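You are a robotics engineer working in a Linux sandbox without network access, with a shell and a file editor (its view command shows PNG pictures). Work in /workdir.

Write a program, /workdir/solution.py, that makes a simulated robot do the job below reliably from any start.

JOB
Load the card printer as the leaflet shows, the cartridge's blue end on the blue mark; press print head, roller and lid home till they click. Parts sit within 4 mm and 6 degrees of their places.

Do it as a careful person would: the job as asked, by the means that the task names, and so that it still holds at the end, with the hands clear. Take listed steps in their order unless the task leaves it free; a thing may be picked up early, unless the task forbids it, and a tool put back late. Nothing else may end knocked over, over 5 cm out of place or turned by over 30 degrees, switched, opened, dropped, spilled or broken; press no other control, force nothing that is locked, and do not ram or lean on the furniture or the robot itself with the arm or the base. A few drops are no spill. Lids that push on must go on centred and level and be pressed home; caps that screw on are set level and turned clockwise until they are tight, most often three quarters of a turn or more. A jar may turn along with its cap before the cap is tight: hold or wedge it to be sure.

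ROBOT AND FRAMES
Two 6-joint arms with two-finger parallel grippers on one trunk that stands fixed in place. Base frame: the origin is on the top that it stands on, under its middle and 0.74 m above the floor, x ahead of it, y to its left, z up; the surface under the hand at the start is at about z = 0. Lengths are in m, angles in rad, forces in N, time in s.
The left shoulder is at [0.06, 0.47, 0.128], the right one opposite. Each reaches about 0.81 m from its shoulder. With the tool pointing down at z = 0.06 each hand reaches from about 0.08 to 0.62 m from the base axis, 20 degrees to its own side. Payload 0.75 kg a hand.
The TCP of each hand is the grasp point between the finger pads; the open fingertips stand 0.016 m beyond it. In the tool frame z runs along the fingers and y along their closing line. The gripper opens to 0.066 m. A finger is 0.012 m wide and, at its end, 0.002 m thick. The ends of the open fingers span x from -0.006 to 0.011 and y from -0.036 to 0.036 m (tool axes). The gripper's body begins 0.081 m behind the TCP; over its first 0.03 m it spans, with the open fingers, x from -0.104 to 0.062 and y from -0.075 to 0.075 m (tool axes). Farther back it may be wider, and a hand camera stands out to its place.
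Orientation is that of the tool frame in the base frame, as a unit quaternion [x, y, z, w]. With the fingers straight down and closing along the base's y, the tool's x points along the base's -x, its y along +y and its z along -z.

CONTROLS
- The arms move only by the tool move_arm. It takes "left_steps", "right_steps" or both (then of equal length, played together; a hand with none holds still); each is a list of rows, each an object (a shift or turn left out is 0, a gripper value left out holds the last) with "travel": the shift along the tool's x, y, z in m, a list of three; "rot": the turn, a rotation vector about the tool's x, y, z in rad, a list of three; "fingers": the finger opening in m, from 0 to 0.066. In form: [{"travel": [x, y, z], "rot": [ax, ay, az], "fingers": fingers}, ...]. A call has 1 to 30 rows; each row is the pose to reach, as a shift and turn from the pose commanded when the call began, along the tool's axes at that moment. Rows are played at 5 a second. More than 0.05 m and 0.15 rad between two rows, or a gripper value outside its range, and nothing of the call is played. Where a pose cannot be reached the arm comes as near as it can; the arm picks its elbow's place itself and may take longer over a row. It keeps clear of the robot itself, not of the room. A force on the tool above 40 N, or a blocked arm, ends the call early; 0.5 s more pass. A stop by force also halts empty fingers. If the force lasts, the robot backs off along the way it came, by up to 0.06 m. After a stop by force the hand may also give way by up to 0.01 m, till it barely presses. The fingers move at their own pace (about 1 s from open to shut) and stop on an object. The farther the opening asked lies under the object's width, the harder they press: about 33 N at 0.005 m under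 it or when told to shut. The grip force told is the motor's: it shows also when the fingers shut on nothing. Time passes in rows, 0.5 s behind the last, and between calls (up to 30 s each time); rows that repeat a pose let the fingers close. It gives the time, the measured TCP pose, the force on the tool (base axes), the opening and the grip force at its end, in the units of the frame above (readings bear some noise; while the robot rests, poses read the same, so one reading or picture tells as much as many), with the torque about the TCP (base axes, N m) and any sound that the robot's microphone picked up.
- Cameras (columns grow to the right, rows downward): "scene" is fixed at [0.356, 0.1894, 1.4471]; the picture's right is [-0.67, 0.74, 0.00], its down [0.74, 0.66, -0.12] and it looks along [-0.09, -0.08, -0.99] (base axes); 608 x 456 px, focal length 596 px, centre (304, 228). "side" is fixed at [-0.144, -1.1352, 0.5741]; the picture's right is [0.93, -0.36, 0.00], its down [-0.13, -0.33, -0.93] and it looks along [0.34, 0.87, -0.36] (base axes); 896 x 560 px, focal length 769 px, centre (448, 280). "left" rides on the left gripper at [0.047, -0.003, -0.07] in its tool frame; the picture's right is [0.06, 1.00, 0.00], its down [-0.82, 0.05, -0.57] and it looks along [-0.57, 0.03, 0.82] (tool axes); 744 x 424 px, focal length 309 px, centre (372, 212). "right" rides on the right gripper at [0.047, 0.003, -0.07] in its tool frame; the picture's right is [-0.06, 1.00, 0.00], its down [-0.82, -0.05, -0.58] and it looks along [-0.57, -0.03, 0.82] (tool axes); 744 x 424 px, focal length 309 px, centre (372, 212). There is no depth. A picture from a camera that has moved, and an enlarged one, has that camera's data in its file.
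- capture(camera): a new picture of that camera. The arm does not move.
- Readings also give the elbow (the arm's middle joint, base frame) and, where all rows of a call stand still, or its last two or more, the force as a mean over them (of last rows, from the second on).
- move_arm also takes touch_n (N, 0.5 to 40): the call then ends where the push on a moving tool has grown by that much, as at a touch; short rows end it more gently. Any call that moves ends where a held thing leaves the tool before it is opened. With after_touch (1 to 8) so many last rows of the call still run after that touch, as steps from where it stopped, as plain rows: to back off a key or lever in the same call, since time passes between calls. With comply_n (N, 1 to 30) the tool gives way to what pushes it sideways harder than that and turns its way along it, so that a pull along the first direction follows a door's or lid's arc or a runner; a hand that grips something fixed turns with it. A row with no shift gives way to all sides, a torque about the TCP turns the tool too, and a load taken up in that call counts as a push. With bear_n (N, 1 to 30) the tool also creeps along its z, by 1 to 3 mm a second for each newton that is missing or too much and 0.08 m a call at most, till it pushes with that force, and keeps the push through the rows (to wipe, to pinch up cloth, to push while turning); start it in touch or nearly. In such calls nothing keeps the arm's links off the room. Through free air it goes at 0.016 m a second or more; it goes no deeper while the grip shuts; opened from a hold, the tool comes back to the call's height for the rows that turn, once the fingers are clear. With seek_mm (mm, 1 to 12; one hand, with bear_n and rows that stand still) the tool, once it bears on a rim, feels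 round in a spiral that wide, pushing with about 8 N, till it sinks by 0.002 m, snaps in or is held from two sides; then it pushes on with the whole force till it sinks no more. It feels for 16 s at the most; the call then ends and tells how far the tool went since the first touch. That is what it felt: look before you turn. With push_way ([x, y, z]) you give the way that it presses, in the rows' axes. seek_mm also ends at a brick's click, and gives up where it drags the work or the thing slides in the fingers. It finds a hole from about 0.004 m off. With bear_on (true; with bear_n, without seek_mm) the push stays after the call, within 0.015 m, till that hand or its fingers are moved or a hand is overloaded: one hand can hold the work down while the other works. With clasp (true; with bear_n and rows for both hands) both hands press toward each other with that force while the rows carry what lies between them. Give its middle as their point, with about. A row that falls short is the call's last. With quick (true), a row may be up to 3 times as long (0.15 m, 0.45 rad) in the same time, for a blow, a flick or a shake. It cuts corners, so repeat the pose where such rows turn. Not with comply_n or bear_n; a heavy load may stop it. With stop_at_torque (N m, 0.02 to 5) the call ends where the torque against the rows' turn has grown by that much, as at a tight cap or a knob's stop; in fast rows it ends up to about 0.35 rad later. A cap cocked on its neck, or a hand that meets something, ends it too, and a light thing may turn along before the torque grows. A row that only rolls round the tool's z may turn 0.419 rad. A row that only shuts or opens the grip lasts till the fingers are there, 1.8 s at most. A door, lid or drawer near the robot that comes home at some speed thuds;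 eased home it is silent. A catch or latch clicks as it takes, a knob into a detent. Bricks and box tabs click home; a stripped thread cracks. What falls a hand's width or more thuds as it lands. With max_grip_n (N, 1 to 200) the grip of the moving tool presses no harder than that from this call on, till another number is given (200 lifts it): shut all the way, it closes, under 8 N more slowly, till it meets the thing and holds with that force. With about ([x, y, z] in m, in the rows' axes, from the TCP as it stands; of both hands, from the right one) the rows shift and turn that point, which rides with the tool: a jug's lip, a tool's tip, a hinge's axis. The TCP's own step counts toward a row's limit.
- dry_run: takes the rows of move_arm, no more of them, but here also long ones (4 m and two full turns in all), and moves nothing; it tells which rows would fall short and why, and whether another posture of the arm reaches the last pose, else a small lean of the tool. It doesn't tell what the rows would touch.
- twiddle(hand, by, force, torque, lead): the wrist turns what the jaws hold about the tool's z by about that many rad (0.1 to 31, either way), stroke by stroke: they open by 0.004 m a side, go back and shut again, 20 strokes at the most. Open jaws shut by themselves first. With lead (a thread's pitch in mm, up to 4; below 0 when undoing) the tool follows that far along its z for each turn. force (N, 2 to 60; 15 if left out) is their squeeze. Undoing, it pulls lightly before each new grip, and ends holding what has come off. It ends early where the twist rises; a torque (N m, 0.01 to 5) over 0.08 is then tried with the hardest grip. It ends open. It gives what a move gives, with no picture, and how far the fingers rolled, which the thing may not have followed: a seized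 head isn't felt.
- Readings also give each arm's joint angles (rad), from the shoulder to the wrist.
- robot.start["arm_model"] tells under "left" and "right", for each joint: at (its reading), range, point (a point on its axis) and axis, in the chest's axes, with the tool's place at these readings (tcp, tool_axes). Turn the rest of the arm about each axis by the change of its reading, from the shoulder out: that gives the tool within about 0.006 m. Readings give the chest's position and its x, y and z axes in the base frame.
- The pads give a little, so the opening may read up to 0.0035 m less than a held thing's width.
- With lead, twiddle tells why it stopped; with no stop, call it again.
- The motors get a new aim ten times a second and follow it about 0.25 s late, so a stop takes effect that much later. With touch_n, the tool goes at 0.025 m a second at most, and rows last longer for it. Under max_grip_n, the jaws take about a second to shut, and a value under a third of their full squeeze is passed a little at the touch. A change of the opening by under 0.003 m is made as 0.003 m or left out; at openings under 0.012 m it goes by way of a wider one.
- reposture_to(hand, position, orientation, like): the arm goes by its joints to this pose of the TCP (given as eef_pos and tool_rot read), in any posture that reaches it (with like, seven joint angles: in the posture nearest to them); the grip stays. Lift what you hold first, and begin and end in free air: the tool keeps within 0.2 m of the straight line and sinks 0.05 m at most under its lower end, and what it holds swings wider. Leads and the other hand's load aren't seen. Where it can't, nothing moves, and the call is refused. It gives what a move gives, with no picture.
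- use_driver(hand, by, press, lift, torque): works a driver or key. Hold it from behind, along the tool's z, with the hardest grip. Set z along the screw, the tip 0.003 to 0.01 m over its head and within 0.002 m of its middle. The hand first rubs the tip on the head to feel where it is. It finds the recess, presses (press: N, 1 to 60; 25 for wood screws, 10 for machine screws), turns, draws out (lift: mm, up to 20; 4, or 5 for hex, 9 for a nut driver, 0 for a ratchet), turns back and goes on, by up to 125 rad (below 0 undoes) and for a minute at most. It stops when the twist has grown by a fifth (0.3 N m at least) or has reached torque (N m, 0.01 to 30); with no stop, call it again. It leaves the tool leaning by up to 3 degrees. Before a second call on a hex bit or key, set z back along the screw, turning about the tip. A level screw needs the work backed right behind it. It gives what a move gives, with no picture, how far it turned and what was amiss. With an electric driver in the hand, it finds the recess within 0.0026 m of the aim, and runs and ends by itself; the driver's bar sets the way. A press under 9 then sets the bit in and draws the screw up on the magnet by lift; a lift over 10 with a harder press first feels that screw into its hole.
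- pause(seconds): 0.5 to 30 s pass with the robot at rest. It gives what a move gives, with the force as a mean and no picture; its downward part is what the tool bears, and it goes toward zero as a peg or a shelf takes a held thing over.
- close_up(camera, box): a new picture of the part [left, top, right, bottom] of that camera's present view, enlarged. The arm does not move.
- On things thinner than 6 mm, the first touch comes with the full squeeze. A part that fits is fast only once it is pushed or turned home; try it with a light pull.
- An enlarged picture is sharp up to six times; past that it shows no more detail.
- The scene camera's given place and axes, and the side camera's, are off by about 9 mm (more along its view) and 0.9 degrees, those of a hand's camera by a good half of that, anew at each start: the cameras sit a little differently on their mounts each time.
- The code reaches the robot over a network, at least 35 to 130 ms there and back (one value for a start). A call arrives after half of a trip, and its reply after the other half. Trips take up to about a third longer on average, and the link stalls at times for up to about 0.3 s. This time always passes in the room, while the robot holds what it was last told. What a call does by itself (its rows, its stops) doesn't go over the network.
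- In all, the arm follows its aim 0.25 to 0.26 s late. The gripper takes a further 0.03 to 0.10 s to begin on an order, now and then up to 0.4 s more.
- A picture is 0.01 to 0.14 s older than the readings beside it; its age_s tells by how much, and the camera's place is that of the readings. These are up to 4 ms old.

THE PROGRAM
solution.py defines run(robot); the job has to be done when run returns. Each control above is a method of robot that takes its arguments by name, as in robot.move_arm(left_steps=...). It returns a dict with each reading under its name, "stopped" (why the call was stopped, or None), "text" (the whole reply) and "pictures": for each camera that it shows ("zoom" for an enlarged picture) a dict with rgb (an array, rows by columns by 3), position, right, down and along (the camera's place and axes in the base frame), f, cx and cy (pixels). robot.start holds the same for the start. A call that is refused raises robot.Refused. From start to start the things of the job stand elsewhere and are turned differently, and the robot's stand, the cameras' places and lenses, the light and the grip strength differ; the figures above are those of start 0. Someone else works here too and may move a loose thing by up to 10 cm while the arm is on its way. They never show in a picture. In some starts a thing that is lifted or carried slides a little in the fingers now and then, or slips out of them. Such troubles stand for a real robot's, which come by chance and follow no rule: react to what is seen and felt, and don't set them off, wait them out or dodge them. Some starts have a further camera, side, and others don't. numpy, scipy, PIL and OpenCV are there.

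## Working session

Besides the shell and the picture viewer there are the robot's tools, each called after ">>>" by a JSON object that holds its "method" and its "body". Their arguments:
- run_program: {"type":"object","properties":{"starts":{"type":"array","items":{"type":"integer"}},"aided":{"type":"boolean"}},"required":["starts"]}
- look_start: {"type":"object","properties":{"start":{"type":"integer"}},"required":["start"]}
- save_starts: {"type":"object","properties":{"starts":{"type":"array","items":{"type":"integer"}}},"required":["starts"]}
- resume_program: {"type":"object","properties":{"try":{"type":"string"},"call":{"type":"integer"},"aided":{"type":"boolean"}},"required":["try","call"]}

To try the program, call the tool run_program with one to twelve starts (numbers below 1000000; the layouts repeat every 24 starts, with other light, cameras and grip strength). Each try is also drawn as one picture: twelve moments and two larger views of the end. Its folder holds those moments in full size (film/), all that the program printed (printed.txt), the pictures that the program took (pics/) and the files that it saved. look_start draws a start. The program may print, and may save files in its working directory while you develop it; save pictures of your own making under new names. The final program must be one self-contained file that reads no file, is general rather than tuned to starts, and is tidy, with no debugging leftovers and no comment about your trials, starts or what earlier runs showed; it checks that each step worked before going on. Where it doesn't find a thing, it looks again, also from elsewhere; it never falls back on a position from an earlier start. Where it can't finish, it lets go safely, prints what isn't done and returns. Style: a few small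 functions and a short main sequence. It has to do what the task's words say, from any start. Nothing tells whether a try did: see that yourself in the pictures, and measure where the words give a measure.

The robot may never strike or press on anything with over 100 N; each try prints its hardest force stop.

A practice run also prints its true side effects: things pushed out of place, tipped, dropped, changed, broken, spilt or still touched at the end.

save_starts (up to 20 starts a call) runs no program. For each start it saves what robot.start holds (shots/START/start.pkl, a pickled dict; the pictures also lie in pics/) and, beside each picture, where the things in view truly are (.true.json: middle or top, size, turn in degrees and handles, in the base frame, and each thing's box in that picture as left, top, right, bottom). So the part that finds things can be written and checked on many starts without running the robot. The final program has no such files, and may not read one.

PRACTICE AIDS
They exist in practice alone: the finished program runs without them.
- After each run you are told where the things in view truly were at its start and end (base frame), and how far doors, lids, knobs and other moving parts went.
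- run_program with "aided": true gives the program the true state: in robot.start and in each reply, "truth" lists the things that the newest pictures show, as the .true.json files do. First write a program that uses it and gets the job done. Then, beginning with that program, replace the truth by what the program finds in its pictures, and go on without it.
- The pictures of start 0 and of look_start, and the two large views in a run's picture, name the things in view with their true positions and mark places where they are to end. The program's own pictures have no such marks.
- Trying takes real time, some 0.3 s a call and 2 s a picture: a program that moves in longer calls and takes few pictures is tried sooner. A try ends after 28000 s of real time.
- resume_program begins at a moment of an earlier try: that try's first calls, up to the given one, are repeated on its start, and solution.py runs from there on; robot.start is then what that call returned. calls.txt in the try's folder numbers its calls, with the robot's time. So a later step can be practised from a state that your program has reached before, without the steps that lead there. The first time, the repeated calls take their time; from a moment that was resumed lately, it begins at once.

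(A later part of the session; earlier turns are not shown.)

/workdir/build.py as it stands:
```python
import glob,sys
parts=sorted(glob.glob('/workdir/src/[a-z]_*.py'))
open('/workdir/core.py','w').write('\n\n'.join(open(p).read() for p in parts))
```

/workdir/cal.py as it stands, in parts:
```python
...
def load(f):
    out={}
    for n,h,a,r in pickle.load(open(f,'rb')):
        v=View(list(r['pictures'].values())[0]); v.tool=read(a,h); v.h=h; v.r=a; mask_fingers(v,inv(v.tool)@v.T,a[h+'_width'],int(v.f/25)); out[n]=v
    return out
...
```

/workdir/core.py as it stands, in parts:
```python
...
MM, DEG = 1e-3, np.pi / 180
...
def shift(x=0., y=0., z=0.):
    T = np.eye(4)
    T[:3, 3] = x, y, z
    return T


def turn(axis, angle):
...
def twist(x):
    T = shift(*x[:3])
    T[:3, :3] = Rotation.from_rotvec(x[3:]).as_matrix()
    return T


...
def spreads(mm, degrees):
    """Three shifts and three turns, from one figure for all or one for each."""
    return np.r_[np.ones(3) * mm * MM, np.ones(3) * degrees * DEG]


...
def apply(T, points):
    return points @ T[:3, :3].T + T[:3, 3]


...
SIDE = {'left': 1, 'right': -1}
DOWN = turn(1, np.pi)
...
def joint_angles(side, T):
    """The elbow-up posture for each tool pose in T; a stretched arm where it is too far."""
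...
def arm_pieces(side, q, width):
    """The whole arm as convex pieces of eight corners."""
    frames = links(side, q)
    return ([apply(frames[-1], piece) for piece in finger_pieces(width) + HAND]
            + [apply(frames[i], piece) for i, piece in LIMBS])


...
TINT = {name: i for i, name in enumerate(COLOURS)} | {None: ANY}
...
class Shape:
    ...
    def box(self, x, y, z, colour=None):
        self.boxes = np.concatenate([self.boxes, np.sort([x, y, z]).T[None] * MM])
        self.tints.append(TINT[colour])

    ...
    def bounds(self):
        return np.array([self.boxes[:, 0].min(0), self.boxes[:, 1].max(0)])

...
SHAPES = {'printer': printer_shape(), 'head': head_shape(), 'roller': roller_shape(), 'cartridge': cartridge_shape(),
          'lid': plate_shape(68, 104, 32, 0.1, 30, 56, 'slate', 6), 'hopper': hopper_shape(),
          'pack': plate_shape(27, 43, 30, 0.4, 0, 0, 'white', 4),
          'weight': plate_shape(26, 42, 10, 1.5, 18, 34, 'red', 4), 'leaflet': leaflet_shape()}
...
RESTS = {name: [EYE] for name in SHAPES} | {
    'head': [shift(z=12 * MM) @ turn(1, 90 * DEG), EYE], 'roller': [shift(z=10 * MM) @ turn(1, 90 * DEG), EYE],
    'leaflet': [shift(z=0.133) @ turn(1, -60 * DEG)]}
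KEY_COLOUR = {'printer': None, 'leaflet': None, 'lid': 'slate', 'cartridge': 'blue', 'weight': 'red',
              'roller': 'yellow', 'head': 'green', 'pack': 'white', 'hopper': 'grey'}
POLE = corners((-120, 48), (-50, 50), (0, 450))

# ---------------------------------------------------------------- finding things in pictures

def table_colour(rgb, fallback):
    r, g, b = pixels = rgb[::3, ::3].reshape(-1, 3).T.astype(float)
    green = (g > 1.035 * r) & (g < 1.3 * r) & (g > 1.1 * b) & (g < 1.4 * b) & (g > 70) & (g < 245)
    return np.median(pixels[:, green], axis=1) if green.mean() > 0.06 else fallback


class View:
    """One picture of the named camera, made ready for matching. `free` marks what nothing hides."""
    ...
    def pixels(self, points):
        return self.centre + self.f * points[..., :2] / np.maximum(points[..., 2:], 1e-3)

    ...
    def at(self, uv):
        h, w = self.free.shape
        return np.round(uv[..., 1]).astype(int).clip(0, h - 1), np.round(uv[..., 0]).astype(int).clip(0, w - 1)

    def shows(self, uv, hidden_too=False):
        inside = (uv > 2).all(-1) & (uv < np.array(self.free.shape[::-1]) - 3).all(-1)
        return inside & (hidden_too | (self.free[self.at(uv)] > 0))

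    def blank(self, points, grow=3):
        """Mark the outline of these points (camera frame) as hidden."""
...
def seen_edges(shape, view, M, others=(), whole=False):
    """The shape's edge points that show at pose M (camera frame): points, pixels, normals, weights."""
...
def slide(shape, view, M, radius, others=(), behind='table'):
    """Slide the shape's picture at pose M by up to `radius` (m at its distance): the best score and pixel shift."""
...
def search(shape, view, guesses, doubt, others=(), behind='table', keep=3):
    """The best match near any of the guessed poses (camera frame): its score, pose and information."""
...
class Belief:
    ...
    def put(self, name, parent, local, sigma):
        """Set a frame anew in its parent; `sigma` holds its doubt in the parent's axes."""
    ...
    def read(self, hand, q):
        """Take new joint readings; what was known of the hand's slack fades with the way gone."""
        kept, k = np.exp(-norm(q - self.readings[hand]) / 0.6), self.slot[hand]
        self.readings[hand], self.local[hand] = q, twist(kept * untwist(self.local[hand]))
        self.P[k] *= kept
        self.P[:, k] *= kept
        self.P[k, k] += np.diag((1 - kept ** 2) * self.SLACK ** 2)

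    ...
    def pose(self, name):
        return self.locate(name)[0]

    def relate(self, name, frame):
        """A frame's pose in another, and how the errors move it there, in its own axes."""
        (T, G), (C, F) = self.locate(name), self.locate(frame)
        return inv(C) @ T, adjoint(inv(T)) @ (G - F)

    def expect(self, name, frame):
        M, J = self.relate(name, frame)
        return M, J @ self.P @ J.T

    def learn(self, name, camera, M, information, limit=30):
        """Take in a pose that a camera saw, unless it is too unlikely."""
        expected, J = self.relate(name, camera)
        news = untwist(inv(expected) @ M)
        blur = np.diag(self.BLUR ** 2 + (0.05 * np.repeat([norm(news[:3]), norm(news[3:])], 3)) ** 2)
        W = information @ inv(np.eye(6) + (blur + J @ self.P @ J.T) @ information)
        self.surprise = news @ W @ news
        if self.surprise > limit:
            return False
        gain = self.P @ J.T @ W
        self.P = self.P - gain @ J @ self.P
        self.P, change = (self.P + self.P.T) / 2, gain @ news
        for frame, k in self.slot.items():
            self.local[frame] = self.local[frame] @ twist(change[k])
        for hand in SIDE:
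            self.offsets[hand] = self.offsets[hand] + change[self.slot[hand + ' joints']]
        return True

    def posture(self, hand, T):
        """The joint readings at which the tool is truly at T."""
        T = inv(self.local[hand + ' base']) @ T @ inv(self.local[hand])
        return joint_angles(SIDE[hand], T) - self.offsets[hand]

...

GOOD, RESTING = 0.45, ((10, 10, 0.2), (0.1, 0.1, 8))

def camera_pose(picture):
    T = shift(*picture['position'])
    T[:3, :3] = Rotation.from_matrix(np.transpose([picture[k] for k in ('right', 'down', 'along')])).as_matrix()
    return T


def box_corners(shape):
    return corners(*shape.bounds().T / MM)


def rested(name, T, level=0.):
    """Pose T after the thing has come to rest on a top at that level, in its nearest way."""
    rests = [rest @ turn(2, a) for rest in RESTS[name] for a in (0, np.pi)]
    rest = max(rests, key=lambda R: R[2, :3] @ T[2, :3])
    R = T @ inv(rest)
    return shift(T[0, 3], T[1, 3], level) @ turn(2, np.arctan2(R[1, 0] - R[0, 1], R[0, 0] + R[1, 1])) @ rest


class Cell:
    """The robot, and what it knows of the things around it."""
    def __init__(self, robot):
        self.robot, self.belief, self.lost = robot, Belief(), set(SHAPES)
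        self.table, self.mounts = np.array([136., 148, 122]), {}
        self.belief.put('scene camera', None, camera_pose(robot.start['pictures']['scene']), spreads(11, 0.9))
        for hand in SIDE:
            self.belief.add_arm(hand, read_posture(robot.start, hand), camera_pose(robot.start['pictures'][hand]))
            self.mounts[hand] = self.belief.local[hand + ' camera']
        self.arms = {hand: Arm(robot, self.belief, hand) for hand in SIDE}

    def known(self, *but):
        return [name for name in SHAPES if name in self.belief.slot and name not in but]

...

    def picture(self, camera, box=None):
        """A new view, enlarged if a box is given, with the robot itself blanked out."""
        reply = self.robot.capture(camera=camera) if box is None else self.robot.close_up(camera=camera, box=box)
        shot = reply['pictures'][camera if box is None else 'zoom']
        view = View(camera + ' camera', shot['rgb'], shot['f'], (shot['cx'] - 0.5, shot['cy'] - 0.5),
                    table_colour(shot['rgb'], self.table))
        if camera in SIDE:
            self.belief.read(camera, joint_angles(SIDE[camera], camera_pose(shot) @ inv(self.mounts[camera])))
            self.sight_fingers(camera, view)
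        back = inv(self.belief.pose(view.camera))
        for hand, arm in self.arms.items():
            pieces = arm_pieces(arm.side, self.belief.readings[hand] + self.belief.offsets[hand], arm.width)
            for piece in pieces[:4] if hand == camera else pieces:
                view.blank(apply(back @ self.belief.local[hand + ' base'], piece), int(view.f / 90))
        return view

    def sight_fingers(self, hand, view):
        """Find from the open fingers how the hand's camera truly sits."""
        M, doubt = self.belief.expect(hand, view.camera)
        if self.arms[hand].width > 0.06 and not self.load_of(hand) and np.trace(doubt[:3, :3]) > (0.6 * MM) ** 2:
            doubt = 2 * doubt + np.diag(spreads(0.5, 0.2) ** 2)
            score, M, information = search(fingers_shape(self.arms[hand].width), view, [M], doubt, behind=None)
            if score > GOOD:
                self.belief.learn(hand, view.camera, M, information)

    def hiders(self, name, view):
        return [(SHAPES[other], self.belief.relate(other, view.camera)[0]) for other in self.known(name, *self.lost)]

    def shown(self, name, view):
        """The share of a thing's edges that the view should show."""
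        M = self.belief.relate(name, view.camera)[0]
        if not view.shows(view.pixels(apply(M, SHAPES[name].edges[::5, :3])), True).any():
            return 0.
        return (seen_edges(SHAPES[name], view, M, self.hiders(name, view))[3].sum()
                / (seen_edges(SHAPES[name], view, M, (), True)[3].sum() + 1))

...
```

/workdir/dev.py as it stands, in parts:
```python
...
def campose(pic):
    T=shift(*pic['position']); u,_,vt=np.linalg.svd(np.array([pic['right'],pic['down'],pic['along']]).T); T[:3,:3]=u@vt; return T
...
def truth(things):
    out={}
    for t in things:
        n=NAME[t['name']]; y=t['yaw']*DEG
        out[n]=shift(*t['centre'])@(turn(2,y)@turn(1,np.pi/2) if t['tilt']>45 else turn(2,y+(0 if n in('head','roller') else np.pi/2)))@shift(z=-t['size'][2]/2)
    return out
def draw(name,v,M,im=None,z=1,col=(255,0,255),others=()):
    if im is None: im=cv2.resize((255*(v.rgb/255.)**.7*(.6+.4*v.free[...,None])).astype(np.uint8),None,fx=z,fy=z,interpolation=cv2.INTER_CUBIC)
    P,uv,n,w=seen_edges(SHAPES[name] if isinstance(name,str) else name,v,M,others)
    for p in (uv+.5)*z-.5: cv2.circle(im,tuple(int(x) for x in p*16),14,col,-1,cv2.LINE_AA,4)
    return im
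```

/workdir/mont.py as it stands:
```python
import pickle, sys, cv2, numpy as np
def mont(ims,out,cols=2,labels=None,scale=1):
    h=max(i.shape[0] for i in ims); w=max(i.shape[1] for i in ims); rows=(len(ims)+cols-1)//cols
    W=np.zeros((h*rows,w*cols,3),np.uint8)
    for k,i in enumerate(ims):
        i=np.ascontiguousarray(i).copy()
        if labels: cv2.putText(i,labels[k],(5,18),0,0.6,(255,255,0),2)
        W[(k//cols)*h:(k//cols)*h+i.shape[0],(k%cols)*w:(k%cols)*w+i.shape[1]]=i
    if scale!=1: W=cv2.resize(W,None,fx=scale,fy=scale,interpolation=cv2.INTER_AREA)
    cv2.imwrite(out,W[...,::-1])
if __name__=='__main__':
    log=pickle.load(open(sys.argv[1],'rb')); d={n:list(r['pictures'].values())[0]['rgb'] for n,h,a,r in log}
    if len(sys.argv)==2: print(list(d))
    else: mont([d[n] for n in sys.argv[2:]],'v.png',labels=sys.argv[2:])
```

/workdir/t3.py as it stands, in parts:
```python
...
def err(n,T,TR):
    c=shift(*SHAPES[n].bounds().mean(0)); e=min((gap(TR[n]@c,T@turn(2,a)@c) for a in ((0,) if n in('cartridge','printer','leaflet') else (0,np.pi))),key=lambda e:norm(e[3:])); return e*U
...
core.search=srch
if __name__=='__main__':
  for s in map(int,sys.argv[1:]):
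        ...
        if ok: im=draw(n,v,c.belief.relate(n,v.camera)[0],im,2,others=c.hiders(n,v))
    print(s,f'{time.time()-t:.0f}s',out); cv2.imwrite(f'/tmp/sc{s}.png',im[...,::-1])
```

>>> {"method": "run_program", "body": {"starts": [0,1,2,3,4,5,6,7,8,9,10,11], "aided": true}}

```text
start 0: the program ran to its end; ended at 43 s after 28 calls; force stops 0; side effects: none; picture: runs/014_start0/film.png
truly, at the start (base frame, m): ribbon cartridge middle [0.349, 0.266, 0.031], turned -5.0 degrees; card hopper middle [0.162, -0.159, 0.028], turned 96.0 degrees; blank card pack middle [0.255, 0.377, 0.015], turned -41.0 degrees; card weight middle [0.118, 0.225, 0.017], turned 6.0 degrees; print head middle [0.413, 0.098, 0.012], turned -174.0 degrees; cleaning roller middle [0.56, 0.336, 0.01], turned 46.0 degrees; printer lid middle [0.328, -0.341, 0.028], turned -93.0 degrees; card printer middle [0.305, -0.015, 0.053], turned -90.0 degrees; card printer leaflet middle [0.564, 0.009, 0.133], turned -86.0 degrees
truly, at the end (base frame, m): ribbon cartridge middle [0.349, 0.266, 0.031], turned -5.0 degrees; card hopper middle [0.162, -0.159, 0.028], turned 96.0 degrees; blank card pack middle [0.255, 0.377, 0.015], turned -41.0 degrees; card weight middle [0.118, 0.225, 0.017], turned 6.0 degrees; print head middle [0.413, 0.098, 0.012], turned -174.0 degrees; cleaning roller middle [0.56, 0.336, 0.01], turned 46.0 degrees; printer lid middle [0.328, -0.341, 0.028], turned -93.0 degrees

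start 1: the program ran to its end; ended at 44 s after 28 calls; force stops 0; side effects: none; picture: runs/014_start1/film.png
truly, at the start (base frame, m): ribbon cartridge middle [0.411, 0.225, 0.031], turned -83.0 degrees; card hopper middle [0.188, -0.2, 0.028], turned 140.0 degrees; blank card pack middle [0.167, 0.267, 0.015], turned 108.0 degrees; card weight middle [0.323, 0.387, 0.017], turned 88.0 degrees; print head middle [0.171, 0.147, 0.012], turned 83.0 degrees; cleaning roller middle [0.184, -0.05, 0.01], turned -40.0 degrees; printer lid middle [0.487, -0.388, 0.028], turned 79.0 degrees; card printer middle [0.355, -0.065, 0.053], turned -90.0 degrees; card printer leaflet middle [0.605, -0.036, 0.133], turned -87.0 degrees
truly, at the end (base frame, m): ribbon cartridge middle [0.411, 0.225, 0.031], turned -83.0 degrees; card hopper middle [0.188, -0.2, 0.028], turned 140.0 degrees; blank card pack middle [0.167, 0.267, 0.015], turned 108.0 degrees; card weight middle [0.323, 0.387, 0.017], turned 88.0 degrees; print head middle [0.171, 0.147, 0.012], turned 83.0 degrees; cleaning roller middle [0.184, -0.05, 0.01], turned -40.0 degrees; printer lid middle [0.487, -0.388, 0.028], turned 79.0 degrees

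start 2: the program ran to its end; ended at 41 s after 28 calls; force stops 0; side effects: none; picture: runs/014_start2/film.png
truly, at the start (base frame, m): ribbon cartridge middle [0.417, 0.221, 0.031], turned 7.0 degrees; card hopper middle [0.112, -0.141, 0.028], turned -85.0 degrees; blank card pack middle [0.358, 0.446, 0.015], turned -148.0 degrees; card weight middle [0.615, 0.306, 0.017], turned -121.0 degrees; print head middle [0.31, 0.283, 0.012], turned -173.0 degrees; cleaning roller middle [0.222, 0.247, 0.01], turned 93.0 degrees; printer lid middle [0.402, -0.4, 0.028], turned 98.0 degrees; card printer middle [0.355, -0.015, 0.053], turned -90.0 degrees; card printer leaflet middle [0.612, -0.014, 0.133], turned -92.0 degrees
truly, at the end (base frame, m): ribbon cartridge middle [0.417, 0.221, 0.031], turned 7.0 degrees; card hopper middle [0.112, -0.141, 0.028], turned -85.0 degrees; blank card pack middle [0.358, 0.446, 0.015], turned -148.0 degrees; card weight middle [0.615, 0.306, 0.017], turned -121.0 degrees; print head middle [0.31, 0.283, 0.012], turned -173.0 degrees; cleaning roller middle [0.222, 0.247, 0.01], turned 93.0 degrees; printer lid middle [0.402, -0.4, 0.028], turned 98.0 degrees

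start 3: the program ran to its end; ended at 42 s after 28 calls; force stops 0; side effects: none; picture: runs/014_start3/film.png
truly, at the start (base frame, m): ribbon cartridge middle [0.56, 0.34, 0.031], turned 77.0 degrees; card hopper middle [0.116, -0.07, 0.028], turned 145.0 degrees; blank card pack middle [0.386, 0.304, 0.015], turned -64.0 degrees; card weight middle [0.487, 0.113, 0.017], turned 101.0 degrees; print head middle [0.168, 0.317, 0.012], turned -140.0 degrees; cleaning roller middle [0.599, 0.456, 0.01], turned 99.0 degrees; printer lid middle [0.444, -0.347, 0.028], turned 96.0 degrees; card printer middle [0.355, 0.035, 0.053], turned -90.0 degrees; card printer leaflet middle [0.634, 0.04, 0.133], turned -90.0 degrees
truly, at the end (base frame, m): ribbon cartridge middle [0.56, 0.34, 0.031], turned 77.0 degrees; card hopper middle [0.116, -0.07, 0.028], turned 145.0 degrees; blank card pack middle [0.386, 0.304, 0.015], turned -64.0 degrees; card weight middle [0.487, 0.113, 0.017], turned 101.0 degrees; print head middle [0.168, 0.317, 0.012], turned -140.0 degrees; cleaning roller middle [0.599, 0.456, 0.01], turned 99.0 degrees; printer lid middle [0.444, -0.347, 0.028], turned 96.0 degrees

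start 4: the program ran to its end; ended at 41 s after 28 calls; force stops 0; side effects: none; picture: runs/014_start4/film.png
truly, at the start (base frame, m): ribbon cartridge middle [0.535, 0.224, 0.031], turned -109.0 degrees; card hopper middle [0.128, -0.118, 0.028], turned 34.0 degrees; blank card pack middle [0.377, 0.412, 0.015], turned -50.0 degrees; card weight middle [0.262, 0.215, 0.017], turned 5.0 degrees; print head middle [0.167, 0.144, 0.012], turned -135.0 degrees; cleaning roller middle [0.145, 0.018, 0.01], turned -49.0 degrees; printer lid middle [0.388, -0.465, 0.028], turned 109.0 degrees; card printer middle [0.305, -0.065, 0.053], turned -90.0 degrees; card printer leaflet middle [0.545, -0.087, 0.133], turned -89.0 degrees
truly, at the end (base frame, m): ribbon cartridge middle [0.535, 0.224, 0.031], turned -109.0 degrees; card hopper middle [0.128, -0.118, 0.028], turned 34.0 degrees; blank card pack middle [0.377, 0.412, 0.015], turned -50.0 degrees; card weight middle [0.262, 0.215, 0.017], turned 5.0 degrees; print head middle [0.167, 0.144, 0.012], turned -135.0 degrees; cleaning roller middle [0.145, 0.018, 0.01], turned -49.0 degrees; printer lid middle [0.388, -0.465, 0.028], turned 109.0 degrees

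start 5: the program ran to its end; ended at 41 s after 28 calls; force stops 0; side effects: none; picture: runs/014_start5/film.png
truly, at the start (base frame, m): ribbon cartridge middle [0.299, 0.196, 0.031], turned -81.0 degrees; card hopper middle [0.174, -0.165, 0.028], turned -134.0 degrees; blank card pack middle [0.256, 0.334, 0.015], turned 153.0 degrees; card weight middle [0.398, 0.274, 0.017], turned 81.0 degrees; print head middle [0.163, -0.02, 0.012], turned -155.0 degrees; cleaning roller middle [0.179, 0.131, 0.01], turned -60.0 degrees; printer lid middle [0.274, -0.395, 0.028], turned 42.0 degrees; card printer middle [0.355, -0.065, 0.053], turned -90.0 degrees; card printer leaflet middle [0.564, 0.069, 0.133], turned -94.0 degrees
truly, at the end (base frame, m): ribbon cartridge middle [0.299, 0.196, 0.031], turned -81.0 degrees; card hopper middle [0.174, -0.165, 0.028], turned -134.0 degrees; blank card pack middle [0.256, 0.334, 0.015], turned 153.0 degrees; card weight middle [0.398, 0.274, 0.017], turned 81.0 degrees; print head middle [0.163, -0.02, 0.012], turned -155.0 degrees; cleaning roller middle [0.179, 0.131, 0.01], turned -60.0 degrees; printer lid middle [0.274, -0.395, 0.028], turned 42.0 degrees

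start 6: the program ran to its end; ended at 44 s after 28 calls; force stops 0; side effects: none; picture: runs/014_start6/film.png
truly, at the start (base frame, m): ribbon cartridge middle [0.406, 0.221, 0.031], turned -82.0 degrees; card hopper middle [0.16, -0.06, 0.028], turned -50.0 degrees; blank card pack middle [0.335, 0.377, 0.015], turned -159.0 degrees; card weight middle [0.267, 0.206, 0.017], turned -17.0 degrees; print head middle [0.137, 0.201, 0.012], turned -127.0 degrees; cleaning roller middle [0.177, 0.107, 0.01], turned -179.0 degrees; printer lid middle [0.33, -0.398, 0.028], turned -120.0 degrees; card printer middle [0.355, -0.065, 0.053], turned -90.0 degrees; card printer leaflet middle [0.569, -0.119, 0.133], turned -91.0 degrees
truly, at the end (base frame, m): ribbon cartridge middle [0.406, 0.221, 0.031], turned -82.0 degrees; card hopper middle [0.16, -0.06, 0.028], turned -50.0 degrees; blank card pack middle [0.335, 0.377, 0.015], turned -159.0 degrees; card weight middle [0.267, 0.206, 0.017], turned -17.0 degrees; print head middle [0.137, 0.201, 0.012], turned -127.0 degrees; cleaning roller middle [0.177, 0.107, 0.01], turned -179.0 degrees; printer lid middle [0.33, -0.398, 0.028], turned -120.0 degrees

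start 7: the program ran to its end; ended at 37 s after 28 calls; force stops 0; side effects: none; picture: runs/014_start7/film.png
truly, at the start (base frame, m): ribbon cartridge middle [0.338, 0.322, 0.031], turned -126.0 degrees; card hopper middle [0.179, -0.153, 0.028], turned 123.0 degrees; blank card pack middle [0.517, 0.387, 0.015], turned -23.0 degrees; card weight middle [0.107, 0.169, 0.017], turned 167.0 degrees; print head middle [0.269, 0.514, 0.012], turned -159.0 degrees; cleaning roller middle [0.155, 0.336, 0.01], turned -171.0 degrees; printer lid middle [0.417, -0.329, 0.028], turned 8.0 degrees; card printer middle [0.355, 0.035, 0.053], turned -90.0 degrees
truly, at the end (base frame, m): ribbon cartridge middle [0.338, 0.322, 0.031], turned -126.0 degrees; card hopper middle [0.179, -0.153, 0.028], turned 123.0 degrees; blank card pack middle [0.517, 0.387, 0.015], turned -23.0 degrees; card weight middle [0.107, 0.169, 0.017], turned 167.0 degrees; print head middle [0.269, 0.514, 0.012], turned -159.0 degrees; cleaning roller middle [0.155, 0.336, 0.01], turned -171.0 degrees; printer lid middle [0.417, -0.329, 0.028], turned 8.0 degrees

start 8: the program ran to its end; ended at 44 s after 28 calls; force stops 0; side effects: none; picture: runs/014_start8/film.png
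truly, at the start (base frame, m): ribbon cartridge middle [0.384, 0.211, 0.031], turned -18.0 degrees; card hopper middle [0.169, -0.117, 0.028], turned 91.0 degrees; blank card pack middle [0.195, 0.195, 0.015], turned -59.0 degrees; card weight middle [0.4, 0.332, 0.017], turned 16.0 degrees; print head middle [0.486, -0.078, 0.012], turned -20.0 degrees; cleaning roller middle [0.153, 0.047, 0.01], turned 15.0 degrees; printer lid middle [0.398, -0.387, 0.028], turned 169.0 degrees; card printer middle [0.355, -0.065, 0.053], turned -90.0 degrees; card printer leaflet middle [0.625, -0.045, 0.133], turned -90.0 degrees
truly, at the end (base frame, m): ribbon cartridge middle [0.384, 0.211, 0.031], turned -18.0 degrees; card hopper middle [0.169, -0.117, 0.028], turned 91.0 degrees; blank card pack middle [0.195, 0.195, 0.015], turned -59.0 degrees; card weight middle [0.4, 0.332, 0.017], turned 16.0 degrees; print head middle [0.486, -0.078, 0.012], turned -20.0 degrees; cleaning roller middle [0.153, 0.047, 0.01], turned 15.0 degrees; printer lid middle [0.398, -0.387, 0.028], turned 169.0 degrees

start 9: the program ran to its end; ended at 44 s after 28 calls; force stops 0; side effects: none; picture: runs/014_start9/film.png
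truly, at the start (base frame, m): ribbon cartridge middle [0.404, 0.28, 0.031], turned -17.0 degrees; card hopper middle [0.185, -0.198, 0.028], turned 76.0 degrees; blank card pack middle [0.139, 0.201, 0.015], turned 75.0 degrees; card weight middle [0.402, 0.414, 0.017], turned -37.0 degrees; print head middle [0.238, 0.116, 0.012], turned -160.0 degrees; cleaning roller middle [0.147, 0.319, 0.01], turned 113.0 degrees; printer lid middle [0.428, -0.375, 0.028], turned -36.0 degrees; card printer middle [0.355, -0.015, 0.053], turned -90.0 degrees; card printer leaflet middle [0.606, 0.015, 0.133], turned -90.0 degrees
truly, at the end (base frame, m): ribbon cartridge middle [0.404, 0.28, 0.031], turned -17.0 degrees; card hopper middle [0.185, -0.198, 0.028], turned 76.0 degrees; blank card pack middle [0.139, 0.201, 0.015], turned 75.0 degrees; card weight middle [0.402, 0.414, 0.017], turned -37.0 degrees; print head middle [0.238, 0.116, 0.012], turned -160.0 degrees; cleaning roller middle [0.147, 0.319, 0.01], turned 113.0 degrees; printer lid middle [0.428, -0.375, 0.028], turned -36.0 degrees

start 10: the program ran to its end; ended at 39 s after 28 calls; force stops 0; side effects: none; picture: runs/014_start10/film.png
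truly, at the start (base frame, m): ribbon cartridge middle [0.169, 0.242, 0.031], turned 6.0 degrees; card hopper middle [0.179, -0.085, 0.028], turned 5.0 degrees; blank card pack middle [0.218, 0.473, 0.015], turned 116.0 degrees; card weight middle [0.391, 0.292, 0.017], turned 180.0 degrees; print head middle [0.532, 0.316, 0.012], turned 167.0 degrees; cleaning roller middle [0.311, 0.388, 0.01], turned -93.0 degrees; printer lid middle [0.459, -0.331, 0.028], turned 166.0 degrees; card printer middle [0.355, 0.035, 0.053], turned -90.0 degrees; card printer leaflet middle [0.611, 0.031, 0.133], turned -89.0 degrees
truly, at the end (base frame, m): ribbon cartridge middle [0.169, 0.242, 0.031], turned 6.0 degrees; card hopper middle [0.179, -0.085, 0.028], turned 5.0 degrees; blank card pack middle [0.218, 0.473, 0.015], turned 116.0 degrees; card weight middle [0.391, 0.292, 0.017], turned 180.0 degrees; print head middle [0.532, 0.316, 0.012], turned 167.0 degrees; cleaning roller middle [0.311, 0.388, 0.01], turned -93.0 degrees; printer lid middle [0.459, -0.331, 0.028], turned 166.0 degrees

start 11: the program ran to its end; ended at 42 s after 28 calls; force stops 0; side effects: none; picture: runs/014_start11/film.png
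truly, at the start (base frame, m): ribbon cartridge middle [0.446, 0.216, 0.031], turned 89.0 degrees; card hopper middle [0.224, -0.337, 0.028], turned -95.0 degrees; blank card pack middle [0.374, 0.412, 0.015], turned -174.0 degrees; card weight middle [0.29, 0.269, 0.017], turned 3.0 degrees; print head middle [0.603, 0.336, 0.012], turned 178.0 degrees; cleaning roller middle [0.216, 0.156, 0.01], turned -16.0 degrees; printer lid middle [0.542, -0.419, 0.028], turned -11.0 degrees; card printer middle [0.355, -0.065, 0.053], turned -90.0 degrees; card printer leaflet middle [0.621, -0.068, 0.133], turned -89.0 degrees
truly, at the end (base frame, m): ribbon cartridge middle [0.446, 0.216, 0.031], turned 89.0 degrees; card hopper middle [0.224, -0.337, 0.028], turned -95.0 degrees; blank card pack middle [0.374, 0.412, 0.015], turned -174.0 degrees; card weight middle [0.29, 0.269, 0.017], turned 3.0 degrees; print head middle [0.603, 0.336, 0.012], turned 178.0 degrees; cleaning roller middle [0.216, 0.156, 0.01], turned -16.0 degrees; printer lid middle [0.542, -0.419, 0.028], turned -11.0 degrees
```

```bash
cd /workdir
cat > t7.py <<'EOF'
from dev import *
st,log=pickle.load(open('runs/014_start3/log.pkl','rb'))
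for n,k,a in log[:8]+log[-3:]: print(n,{x:(y if 'steps' not in x else len(y)) for x,y in k.items()},{p:(v['rgb'].shape,v['f'],v['cx'],v['cy']) for p,v in a['pictures'].items()}, a['stopped'], a['text'][:60].replace('\n','|'))
ims=[a['pictures'][k['camera']]['rgb'] for n,k,a in log if n=='capture']
z=[a['pictures']['zoom']['rgb'] for n,k,a in log if n=='close_up']
M=np.vstack([np.hstack(z[i*3:i*3+3]) for i in range(3)])
sc=[a for n,k,a in log if n=='capture'][2]['pictures']['scene']; C=campose(sc); s=M.shape[1]/sc['rgb'].shape[1]
M=np.ascontiguousarray(M)
for y0 in (.47,-.47):
  for r in (.05,.1,.15):
    a=np.linspace(0,6.28,60); P=apply(inv(C),np.c_[.06+r*np.cos(a),y0+r*np.sin(a),0*a]); uv=(P[:,:2]/P[:,2:]*sc['f']+[sc['cx'],sc['cy']])*s
    for p in uv: cv2.circle(M,tuple(p.astype(int)),2,(255,0,255),-1)
cv2.imwrite('v.png',cv2.resize(M,(1216,912),interpolation=cv2.INTER_AREA)[...,::-1]); mont(ims[3:],'v1.png',3,scale=.6)
EOF
rm -f v.png v1.png; python3 t7.py
```

```text
capture {'camera': 'left'} {'left': ((424, 744, 3), 309.2, 372.0, 212.0)} None taken
capture {'camera': 'right'} {'right': ((424, 744, 3), 309.2, 372.0, 212.0)} None taken
move_arm {'left_steps': 11} {} None time: 3.6|left_eef_pos: [0.2195, 0.498, 0.2834]|left_tool_ro
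move_arm {'right_steps': 25} {} None time: 9.6|left_eef_pos: [0.2194, 0.498, 0.2834]|left_tool_ro
capture {'camera': 'scene'} {'scene': ((456, 608, 3), 626.4, 304.0, 228.0)} None taken
close_up {'camera': 'scene', 'box': [0.0, 0.0, 202.66666666666666, 152.0]} {'zoom': ((456, 608, 3), 1879.0, 911.9, 683.9)} None 3.00 times; it has an f, cx and cy of its own
close_up {'camera': 'scene', 'box': [202.66666666666666, 0.0, 405.3333333333333, 152.0]} {'zoom': ((456, 608, 3), 1879.3, 304.0, 684.0)} None 3.00 times; it has an f, cx and cy of its own
close_up {'camera': 'scene', 'box': [405.3333333333333, 0.0, 608.0, 152.0]} {'zoom': ((456, 608, 3), 1879.0, -303.9, 683.9)} None 3.00 times; it has an f, cx and cy of its own
move_arm {'right_steps': 13} {} None time: 36.5|left_eef_pos: [0.2189, 0.4991, 0.2835]|left_tool_
capture {'camera': 'right'} {'right': ((424, 744, 3), 309.2, 372.0, 212.0)} None taken
move_arm {'right_steps': 23} {} None time: 42.4|left_eef_pos: [0.2188, 0.4991, 0.2835]|left_tool_
```

View /workdir/v.png

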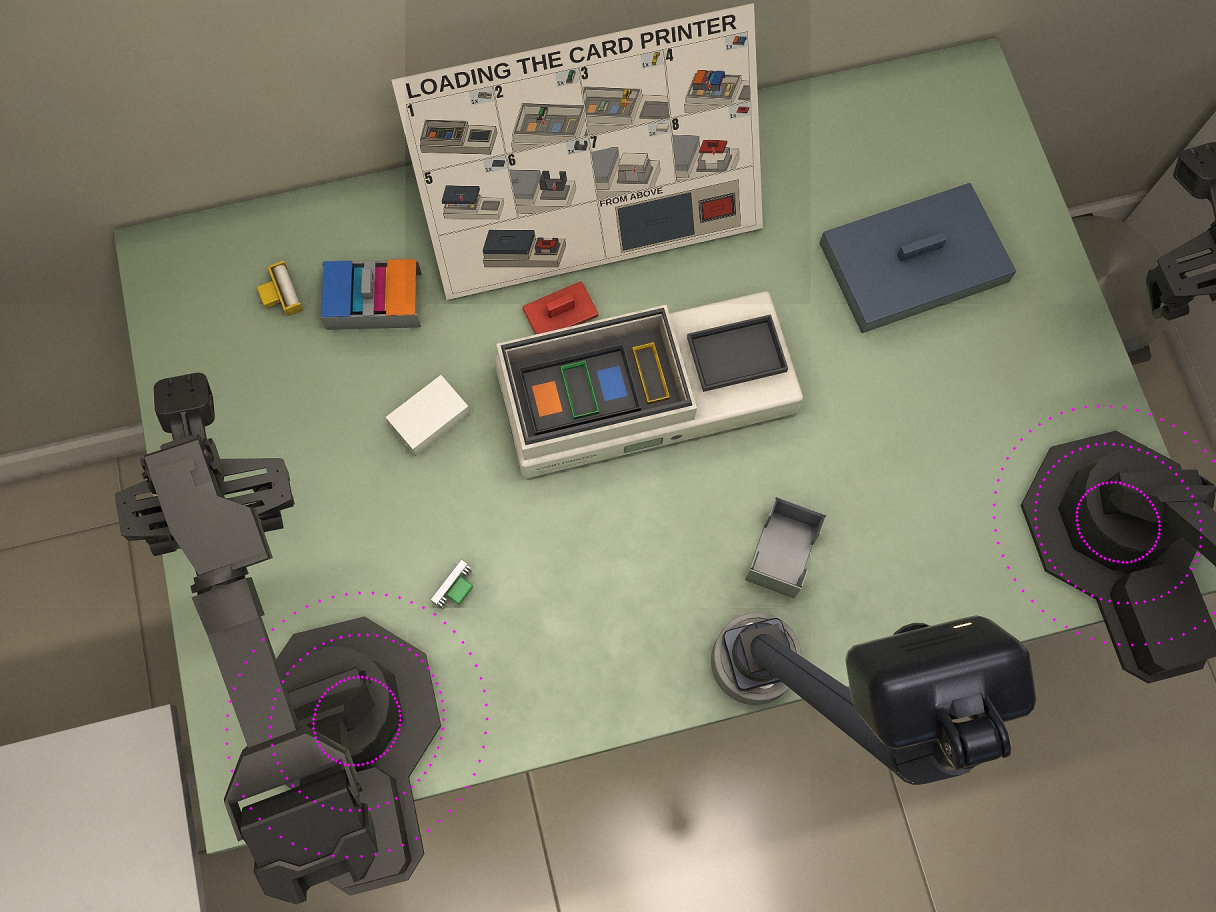

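View /workdir/v1.png

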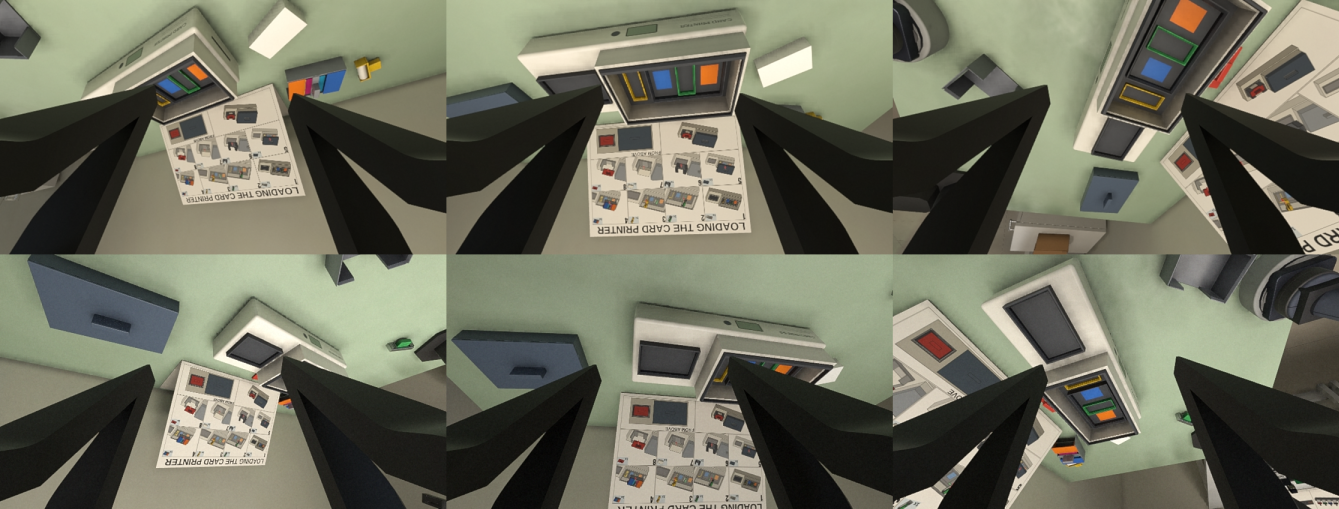

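```bash
cd /workdir && python3 - <<'EOF'
p='src/f_look.py'; s=open(p).read()
a=s.index('    def picture(self'); b=s.index('    def sight_fingers')
s=s[:a]+'''    def picture(self, camera, around=None, radius=0.):
        """A new view with the robot itself blanked out; the scene's can be enlarged around a place."""
        if around is None:
            shot = self.robot.capture(camera=camera)['pictures'][camera]
        else:
            whole, point = self.robot.start['pictures'][camera], apply(inv(self.belief.pose('scene camera')), around)
            size, middle = np.array(whole['rgb'].shape[1::-1]), np.array([whole['cx'], whole['cy']])
            half = size * np.clip(radius * whole['f'] / point[2] / size[1], 1 / 12, 0.45)
            middle = np.clip(middle + whole['f'] * point[:2] / point[2], half, size - half)
            shot = self.robot.close_up(camera=camera, box=[*middle - half, *middle + half])['pictures']['zoom']
        view = View(camera + ' camera', shot['rgb'], shot['f'], (shot['cx'] - 0.5, shot['cy'] - 0.5),
                    table_colour(shot['rgb'], self.tables[camera]))
        self.tables[camera] = view.table
        if camera in SIDE:
            self.belief.read(camera, joint_angles(SIDE[camera], camera_pose(shot) @ inv(self.mounts[camera])))
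            self.sight_fingers(camera, view)
        back = inv(self.belief.pose(view.camera))
        for hand, arm in self.arms.items():
            pieces = arm_pieces(arm.side, self.belief.readings[hand] + self.belief.offsets[hand], arm.width)
            for piece in pieces[:4] if hand == camera else pieces:
                view.blank(apply(back @ self.belief.local[hand + ' base'], piece), int(view.f / 110) + 1)
        return view

'''+s[b:]
s=s.replace("self.table, self.mounts = np.array([136., 148, 122]), {}","self.tables, self.mounts = collections.defaultdict(lambda: np.array([136., 148, 122])), {}")
a=s.index('    def shown(self')
s=s[:a]+'''    def shown(self, name, view, M):
        """The share of a thing's edges that the view should show if it is at M."""
        if not view.shows(view.pixels(apply(M, SHAPES[name].edges[::5, :3])), True).any():
            return 0.
        return (seen_edges(SHAPES[name], view, M, self.hiders(name, view))[3].sum()
                / (seen_edges(SHAPES[name], view, M, (), True)[3].sum() + 1))

    def backdrop(self, name):
        return 'table' if self.belief.parent.get(name) is None and name != 'leaflet' else None

    def sight(self, name, view):
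        """Look for a thing where it is thought to be, and learn from what is seen."""
        M, doubt = self.belief.expect(name, view.camera)
        doubt = 3 * doubt + np.diag(spreads(0.7, 0.3) ** 2)
        variances, axes = np.linalg.eigh(doubt[3:, 3:])
        middle, n = shift(*SHAPES[name].bounds().mean(0)), int(np.sqrt(variances[-1]) / (4 * DEG))
        guesses = [M @ middle @ twist(np.r_[0, 0, 0, axes[:, -1] * k * 6 * DEG]) @ inv(middle) for k in range(-n, n + 1)]
        score, M, information = search(SHAPES[name], view, guesses, doubt, self.hiders(name, view), self.backdrop(name))
        blur = 8 if name == 'leaflet' else 2 if view.camera == 'scene camera' else 1
        return score > GOOD and self.belief.learn(name, view.camera, M, information, blur)

    def spots(self, name, view):
        """Places over the table where the view has most of a thing's key colour."""
        C, size = self.belief.pose(view.camera), SHAPES[name].bounds()[1]
        if KEY_COLOUR[name] is None:
            return np.array(list(itertools.product((0.35, 0.55), (-0.12, 0.12), [0.])))
        grid = np.stack(np.meshgrid(np.arange(0, 0.76, 0.003), np.arange(-0.63, 0.63, 0.003), [size[2] / 2]), -1)[:, :, 0]
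        uv = view.pixels(apply(inv(C), grid))
        clear = View(view.camera, view.rgb[:1, :1], view.f, view.centre, view.table, view.free.copy())
        for shape, M in self.hiders(name, view) + [(None, inv(C))]:
            clear.blank(apply(M, POLE if shape is None else box_corners(shape)), 1)
        amount = view.colours[[TINT[colour] for colour in KEY_COLOUR[name]]].max(0)[view.at(uv)] * clear.shows(uv)
        amount = cv2.GaussianBlur(amount, (0, 0), size[0] / 0.006)
        peaks = np.argwhere((amount == cv2.dilate(amount, np.ones((15, 15)))) & (amount > 0.1))
        return [grid[i, j] for i, j in sorted(peaks, key=lambda p: -amount[tuple(p)])[:3]]

    def match(self, name, view, spot):
        """How well a thing that rests near this spot matches the view at best, and its pose for that."""
        shape, back, found = SHAPES[name], inv(self.belief.pose(view.camera)), []
        far = 70 if KEY_COLOUR[name] is None else 400 * shape.bounds()[1, 0] + 6
        for rest in RESTS[name]:
            centred = shift(*-apply(rest, shape.bounds().mean(0))[:2]) @ rest
            angles = range(-30, 31, 10) if name == 'leaflet' else range(0, 360, 10)
            guesses = [back @ shift(*spot[:2]) @ turn(2, a * DEG) @ centred for a in angles]
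            axes = np.kron(np.eye(2), rest[:3, :3])
            doubt = axes.T @ np.diag(spreads((far, far, 4), (1, 1, 8)) ** 2) @ axes
            score, M, _ = search(shape, view, guesses, doubt, self.hiders(name, view), self.backdrop(name))
            found.append((score * min(1, 0.3 + self.shown(name, view, M)), rested(name, inv(back) @ M)))
        return max(found, key=lambda item: item[0])

    def taken(self, name, T):
        """Whether another thing already stands where this one would be."""
        middle = apply(T, SHAPES[name].bounds().mean(0))
        return any((np.diff(np.vstack([SHAPES[other].bounds(), apply(inv(self.belief.pose(other)), middle)])[[0, 2, 1]],
                            axis=0) > 0).all() for other in self.known(name, *self.lost))

    def discover(self, names, view):
        """Look for lost things anywhere in the view; the best match has the first claim on a place."""
        found = []
        for name in names:
            for spot in self.spots(name, view):
                enlarge = view.camera == 'scene camera' and KEY_COLOUR[name]
                close = self.picture('scene', spot, 0.05 + SHAPES[name].bounds().max()) if enlarge else view
                found.append((*self.match(name, close, spot), name, close))
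        for score, T, name, close in sorted(found, key=lambda item: -item[0]):
            if score > SURE and name in self.lost and not self.taken(name, T):
                self.belief.put(name, None, T, RESTING)
                if self.sight(name, close):
                    self.lost.discard(name)

    def look(self, camera, *wanted, around=None, radius=0.):
        """Take a picture, check on all things in it and search it for the wanted ones. Gives those that were seen."""
        view, seen = self.picture(camera, around, radius), set()
        for name in self.known(*self.lost):
            share = self.shown(name, view, self.belief.relate(name, view.camera)[0])
            if share > 0.25 and self.sight(name, view):
                seen.add(name)
            elif share > 0.7 and self.belief.parent[name] is None:
                self.lost.add(name)
        for group in (['printer'], ['leaflet'], list(SHAPES)[1:-1]):
            self.discover([name for name in group if name in self.lost and name in wanted and not seen.add(name)], view)
        return seen - self.lost
'''
s=s.replace("GOOD, RESTING = 0.45, ((10, 10, 0.2), (0.1, 0.1, 8))","GOOD, SURE, RESTING = 0.45, 0.5, spreads((20, 20, 0.2), (0.1, 0.1, 8))")
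open(p,'w').write(s)
p='src/d_belief.py'; s=open(p).read()
s=s.replace("information, limit=30):","information, blur=1, limit=30):").replace("np.diag(self.BLUR ** 2 +","np.diag((blur * self.BLUR) ** 2 +")
open(p,'w').write(s)
p='src/b_shapes.py'; s=open(p).read()
s=s.replace("""KEY_COLOUR = {'printer': None, 'leaflet': None, 'lid': 'slate', 'cartridge': 'blue', 'weight': 'red',
              'roller': 'yellow', 'head': 'green', 'pack': 'white', 'hopper': 'grey'}""","""KEY_COLOUR = {'printer': None, 'leaflet': None, 'lid': ['slate'], 'cartridge': ['blue', 'orange'], 'weight': ['red'],
              'roller': ['yellow'], 'head': ['green'], 'pack': ['white'], 'hopper': ['grey', 'white']}""")
open(p,'w').write(s)
EOF
cat > t8.py <<'EOF'
from dev import *
import core
from t3 import err
class Replay:
    def __init__(s,S):
        s.start,log=pickle.load(open(f'runs/014_start{S}/log.pkl','rb'))
        s.caps=[(k['camera'],a) for n,k,a in log if n=='capture']
        z=[a['pictures']['zoom']['rgb'] for n,k,a in log if n=='close_up']
        s.M=np.vstack([np.hstack(z[i*3:i*3+3]) for i in range(3)]); s.log=log
        th={}
        for a in [s.start]+[a for _,_,a in log]:
            for t in a.get('truth',[]): th[t['name']]=t
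        s.TR=truth(th.values())
        s.TR['printer']=shift(*s.TR['printer'][:2,3])
        if 'leaflet' in s.TR:
            T=s.TR['leaflet']; s.TR['leaflet']=shift(*T[:2,3])@turn(2,np.arctan2(T[1,0],T[0,0]))@shift(-.022)@RESTS['leaflet'][0]
    def capture(s,camera): return s.caps[s.i][1]
    def close_up(s,camera,box):
        p=s.start['pictures']['scene']; H,W=p['rgb'].shape[:2]; z=W/(box[2]-box[0]); k=z/3
        A=np.array([[k,0,-box[0]*z+.5*k-.5],[0,k,-box[1]*z+.5*k-.5]])
        return {'pictures':{'zoom':dict(p,rgb=cv2.warpAffine(s.M,A,(W,H),flags=cv2.INTER_CUBIC),f=p['f']*z,cx=(p['cx']-box[0])*z,cy=(p['cy']-box[1])*z)}}
om=Cell.match; ML=[]
def mt(s,name,view,spot):
    r=om(s,name,view,spot); ML.append((name,r[0],r[1])); return r
Cell.match=mt
def rep(c,R): return ' '.join(f'{n[:3]}:'+('LOST' if n in c.lost else '?' if n not in R.TR else '%.0f/%.0f'%(lambda e:(norm(e[:3]),norm(e[3:])))(err(n,c.belief.pose(n),R.TR))) for n in SHAPES)
def ms(R):
    o=''
    for n in SHAPES:
        L=[(sc,n in R.TR and (lambda e:norm(e[:3])<45 and norm(e[3:])<12)(err(n,T,R.TR))) for m,sc,T in ML if m==n]
        if L: o+=f' {n[:3]} {max([s for s,k in L if k],default=0)*100:.0f}|{max([s for s,k in L if not k],default=0)*100:.0f}'
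    ML.clear(); return o
if __name__=='__main__':
  for S in map(int,sys.argv[1:]):
    R=Replay(S); c=Cell(R); t=time.time()
    for i,(cam,a) in enumerate(R.caps):
        R.i=i
        if i<2: c.picture(cam); continue
        if i in(2,6):
            for h in SIDE: c.belief.read(h,c.belief.posture(h,shift(.22,.5*SIDE[h],.283)@DOWN))
        seen=c.look(cam,*SHAPES); m=ms(R)
        if i==2: print(S,'scene',m)
        elif m or c.lost: print('   ',i,m,'lost',c.lost or '')
    print('  end',rep(c,R),f'{time.time()-t:.0f}s',flush=True)
EOF
(python3 t8.py 0 1 2 3 4 5 > /tmp/a.txt 2>&1 &  sleep 1; python3 t8.py 6 7 8 9 10 11 > /tmp/b.txt 2>&1; wait); cat /tmp/a.txt /tmp/b.txt
```

```text
0 scene  pri 52|26 hea 77|0 rol 71|0 car 67|0 lid 71|28 hop 51|28 pac 0|16 wei 83|0 lea 83|53
    3  pac 0|24 lost {'pack'}
    4  pac 0|36 lost {'pack'}
    5  pac 0|20 lost {'pack'}
    6  pac 0|45 lost {'pack'}
    7  pac 0|24 lost {'pack'}
    8  pac 62|34 lost 
  end pri:8/0 hea:8/0 rol:9/1 car:8/0 lid:7/0 hop:7/0 pac:9/1 wei:9/0 lea:9/0 16s
1 scene  pri 58|31 hea 66|0 rol 59|21 car 71|0 lid 67|0 hop 58|37 pac 50|50 wei 73|0 lea 74|43
  end pri:3/0 hea:5/0 rol:3/1 car:5/1 lid:2/0 hop:1/0 pac:6/0 wei:7/0 lea:4/1 13s
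2 scene  pri 53|25 hea 65|0 rol 68|0 car 68|0 lid 65|0 hop 65|35 pac 58|54 wei 76|32 lea 79|45
  end pri:2/0 hea:1/1 rol:1/0 car:1/0 lid:2/0 hop:1/0 pac:2/0 wei:1/1 lea:3/0 13s
3 scene  pri 56|26 hea 72|0 rol 71|0 car 71|0 lid 66|0 hop 0|32 pac 55|30 wei 77|0 lea 80|42
    3  hop 44|17 lost {'hopper'}
    4  hop 0|16 lost {'hopper'}
    5  hop 0|33 lost {'hopper'}
    6  hop 0|38 lost {'hopper'}
    7  hop 0|28 lost {'hopper'}
    8  hop 55|27 lost 
  end pri:8/0 hea:7/0 rol:11/0 car:10/1 lid:10/0 hop:9/0 pac:9/0 wei:9/1 lea:10/0 18s
4 scene  pri 50|27 hea 73|0 rol 66|0 car 67|0 lid 66|0 hop 59|38 pac 70|45 wei 83|0 lea 80|56
  end pri:13/0 hea:12/1 rol:11/1 car:14/0 lid:16/0 hop:12/1 pac:14/0 wei:12/0 lea:19/0 13s
5 scene  pri 57|26 hea 65|0 rol 67|0 car 68|0 lid 63|23 hop 54|34 pac 63|40 wei 73|0 lea 75|49
  end pri:5/1 hea:4/1 rol:2/1 car:1/1 lid:8/0 hop:5/1 pac:2/1 wei:4/1 lea:7/0 13s
6 scene  pri 56|37 hea 63|0 rol 68|18 car 67|0 lid 65|0 hop 58|34 pac 60|38 wei 78|0 lea 79|32
  end pri:3/0 hea:5/1 rol:3/1 car:5/1 lid:2/0 hop:2/1 pac:6/0 wei:5/0 lea:4/0 13s
7 scene  pri 56|0 hea 64|0 rol 72|0 car 69|0 lid 67|27 hop 0|28 pac 68|25 wei 85|0 lea 77|0
    3  hop 58|21 lost 
  end pri:2/0 hea:4/1 rol:3/1 car:3/0 lid:3/0 hop:0/0 pac:4/0 wei:2/1 lea:13/1 14s
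8 scene  pri 53|34 hea 60|0 rol 63|0 car 67|0 lid 66|0 hop 51|40 pac 69|40 wei 74|34 lea 81|30
  end pri:7/1 hea:9/1 rol:5/0 car:7/1 lid:8/0 hop:6/0 pac:6/0 wei:8/0 lea:9/0 14s
9 scene  pri 0|53 hea 66|0 rol 64|0 car 67|0 lid 63|24 hop 53|41 pac 68|31 wei 75|32 lea 79|47
  end pri:7/0 hea:6/0 rol:5/0 car:7/1 lid:8/0 hop:7/0 pac:6/0 wei:7/0 lea:8/1 14s
10 scene  pri 55|24 hea 61|0 rol 66|0 car 67|0 lid 66|26 hop 55|32 pac 58|44 wei 76|0 lea 78|58
  end pri:11/1 hea:15/1 rol:14/1 car:9/1 lid:14/1 hop:7/1 pac:12/1 wei:13/1 lea:16/1 14s
11 scene  pri 50|30 hea 64|0 rol 66|0 car 67|33 lid 68|40 hop 53|53 pac 70|45 wei 75|32 lea 78|42
    3  pri 30|19 lost {'printer'}
    4  pri 57|31 lost 
    6  lid 70|0 lost 
  end pri:1/0 hea:5/1 rol:1/0 car:3/1 lid:6/0 hop:3/0 pac:4/1 wei:3/0 lea:5/0 20s
```

```bash
cd /workdir && sed -i 's/^POLE = .*/POLE = corners((-48, 48), (-48, 48), (0, 80))/' src/b_shapes.py && cat > t9.py <<'EOF'
from t8 import *
ims=[]; labs=[]
for S,n in ((0,'pack'),(1,'pack'),(2,'pack'),(3,'pack'),(0,'hopper'),(3,'hopper'),(8,'hopper'),(11,'hopper'),(0,'printer'),(4,'printer'),(11,'printer'),(1,'roller')):
    R=Replay(S); c=Cell(R); R.i=2
    for h in SIDE: c.belief.read(h,c.belief.posture(h,shift(.22,.5*SIDE[h],.283)@DOWN))
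    v=c.picture('scene',R.TR[n][:3,3],.05+SHAPES[n].bounds().max()); 
    sc,T=c.match(n,v,R.TR[n][:3,3]); M=inv(c.belief.pose(v.camera))@T
    s2,M,_=search(SHAPES[n],v,[M],np.diag(spreads(4,1)**2)); e=fit(SHAPES[n],v,M,np.diag(spreads(4,1)**2),(),(3,))[1]; sl=slide(SHAPES[n],v,M,0)[0]
    im=draw(n,v,M); 
    col=np.dstack([v.colours[TINT[k]] for k in('white','table','grey')])*255
    ims.append(np.hstack([im,col.astype(np.uint8)])); labs.append(f'{S} {n} {sc:.2f} e{e:.2f} s{sl:.2f}')
mont(ims,'v.png',3,labs,.42)
EOF
rm -f v.png; python3 t9.py
```

```text
(no output)
```

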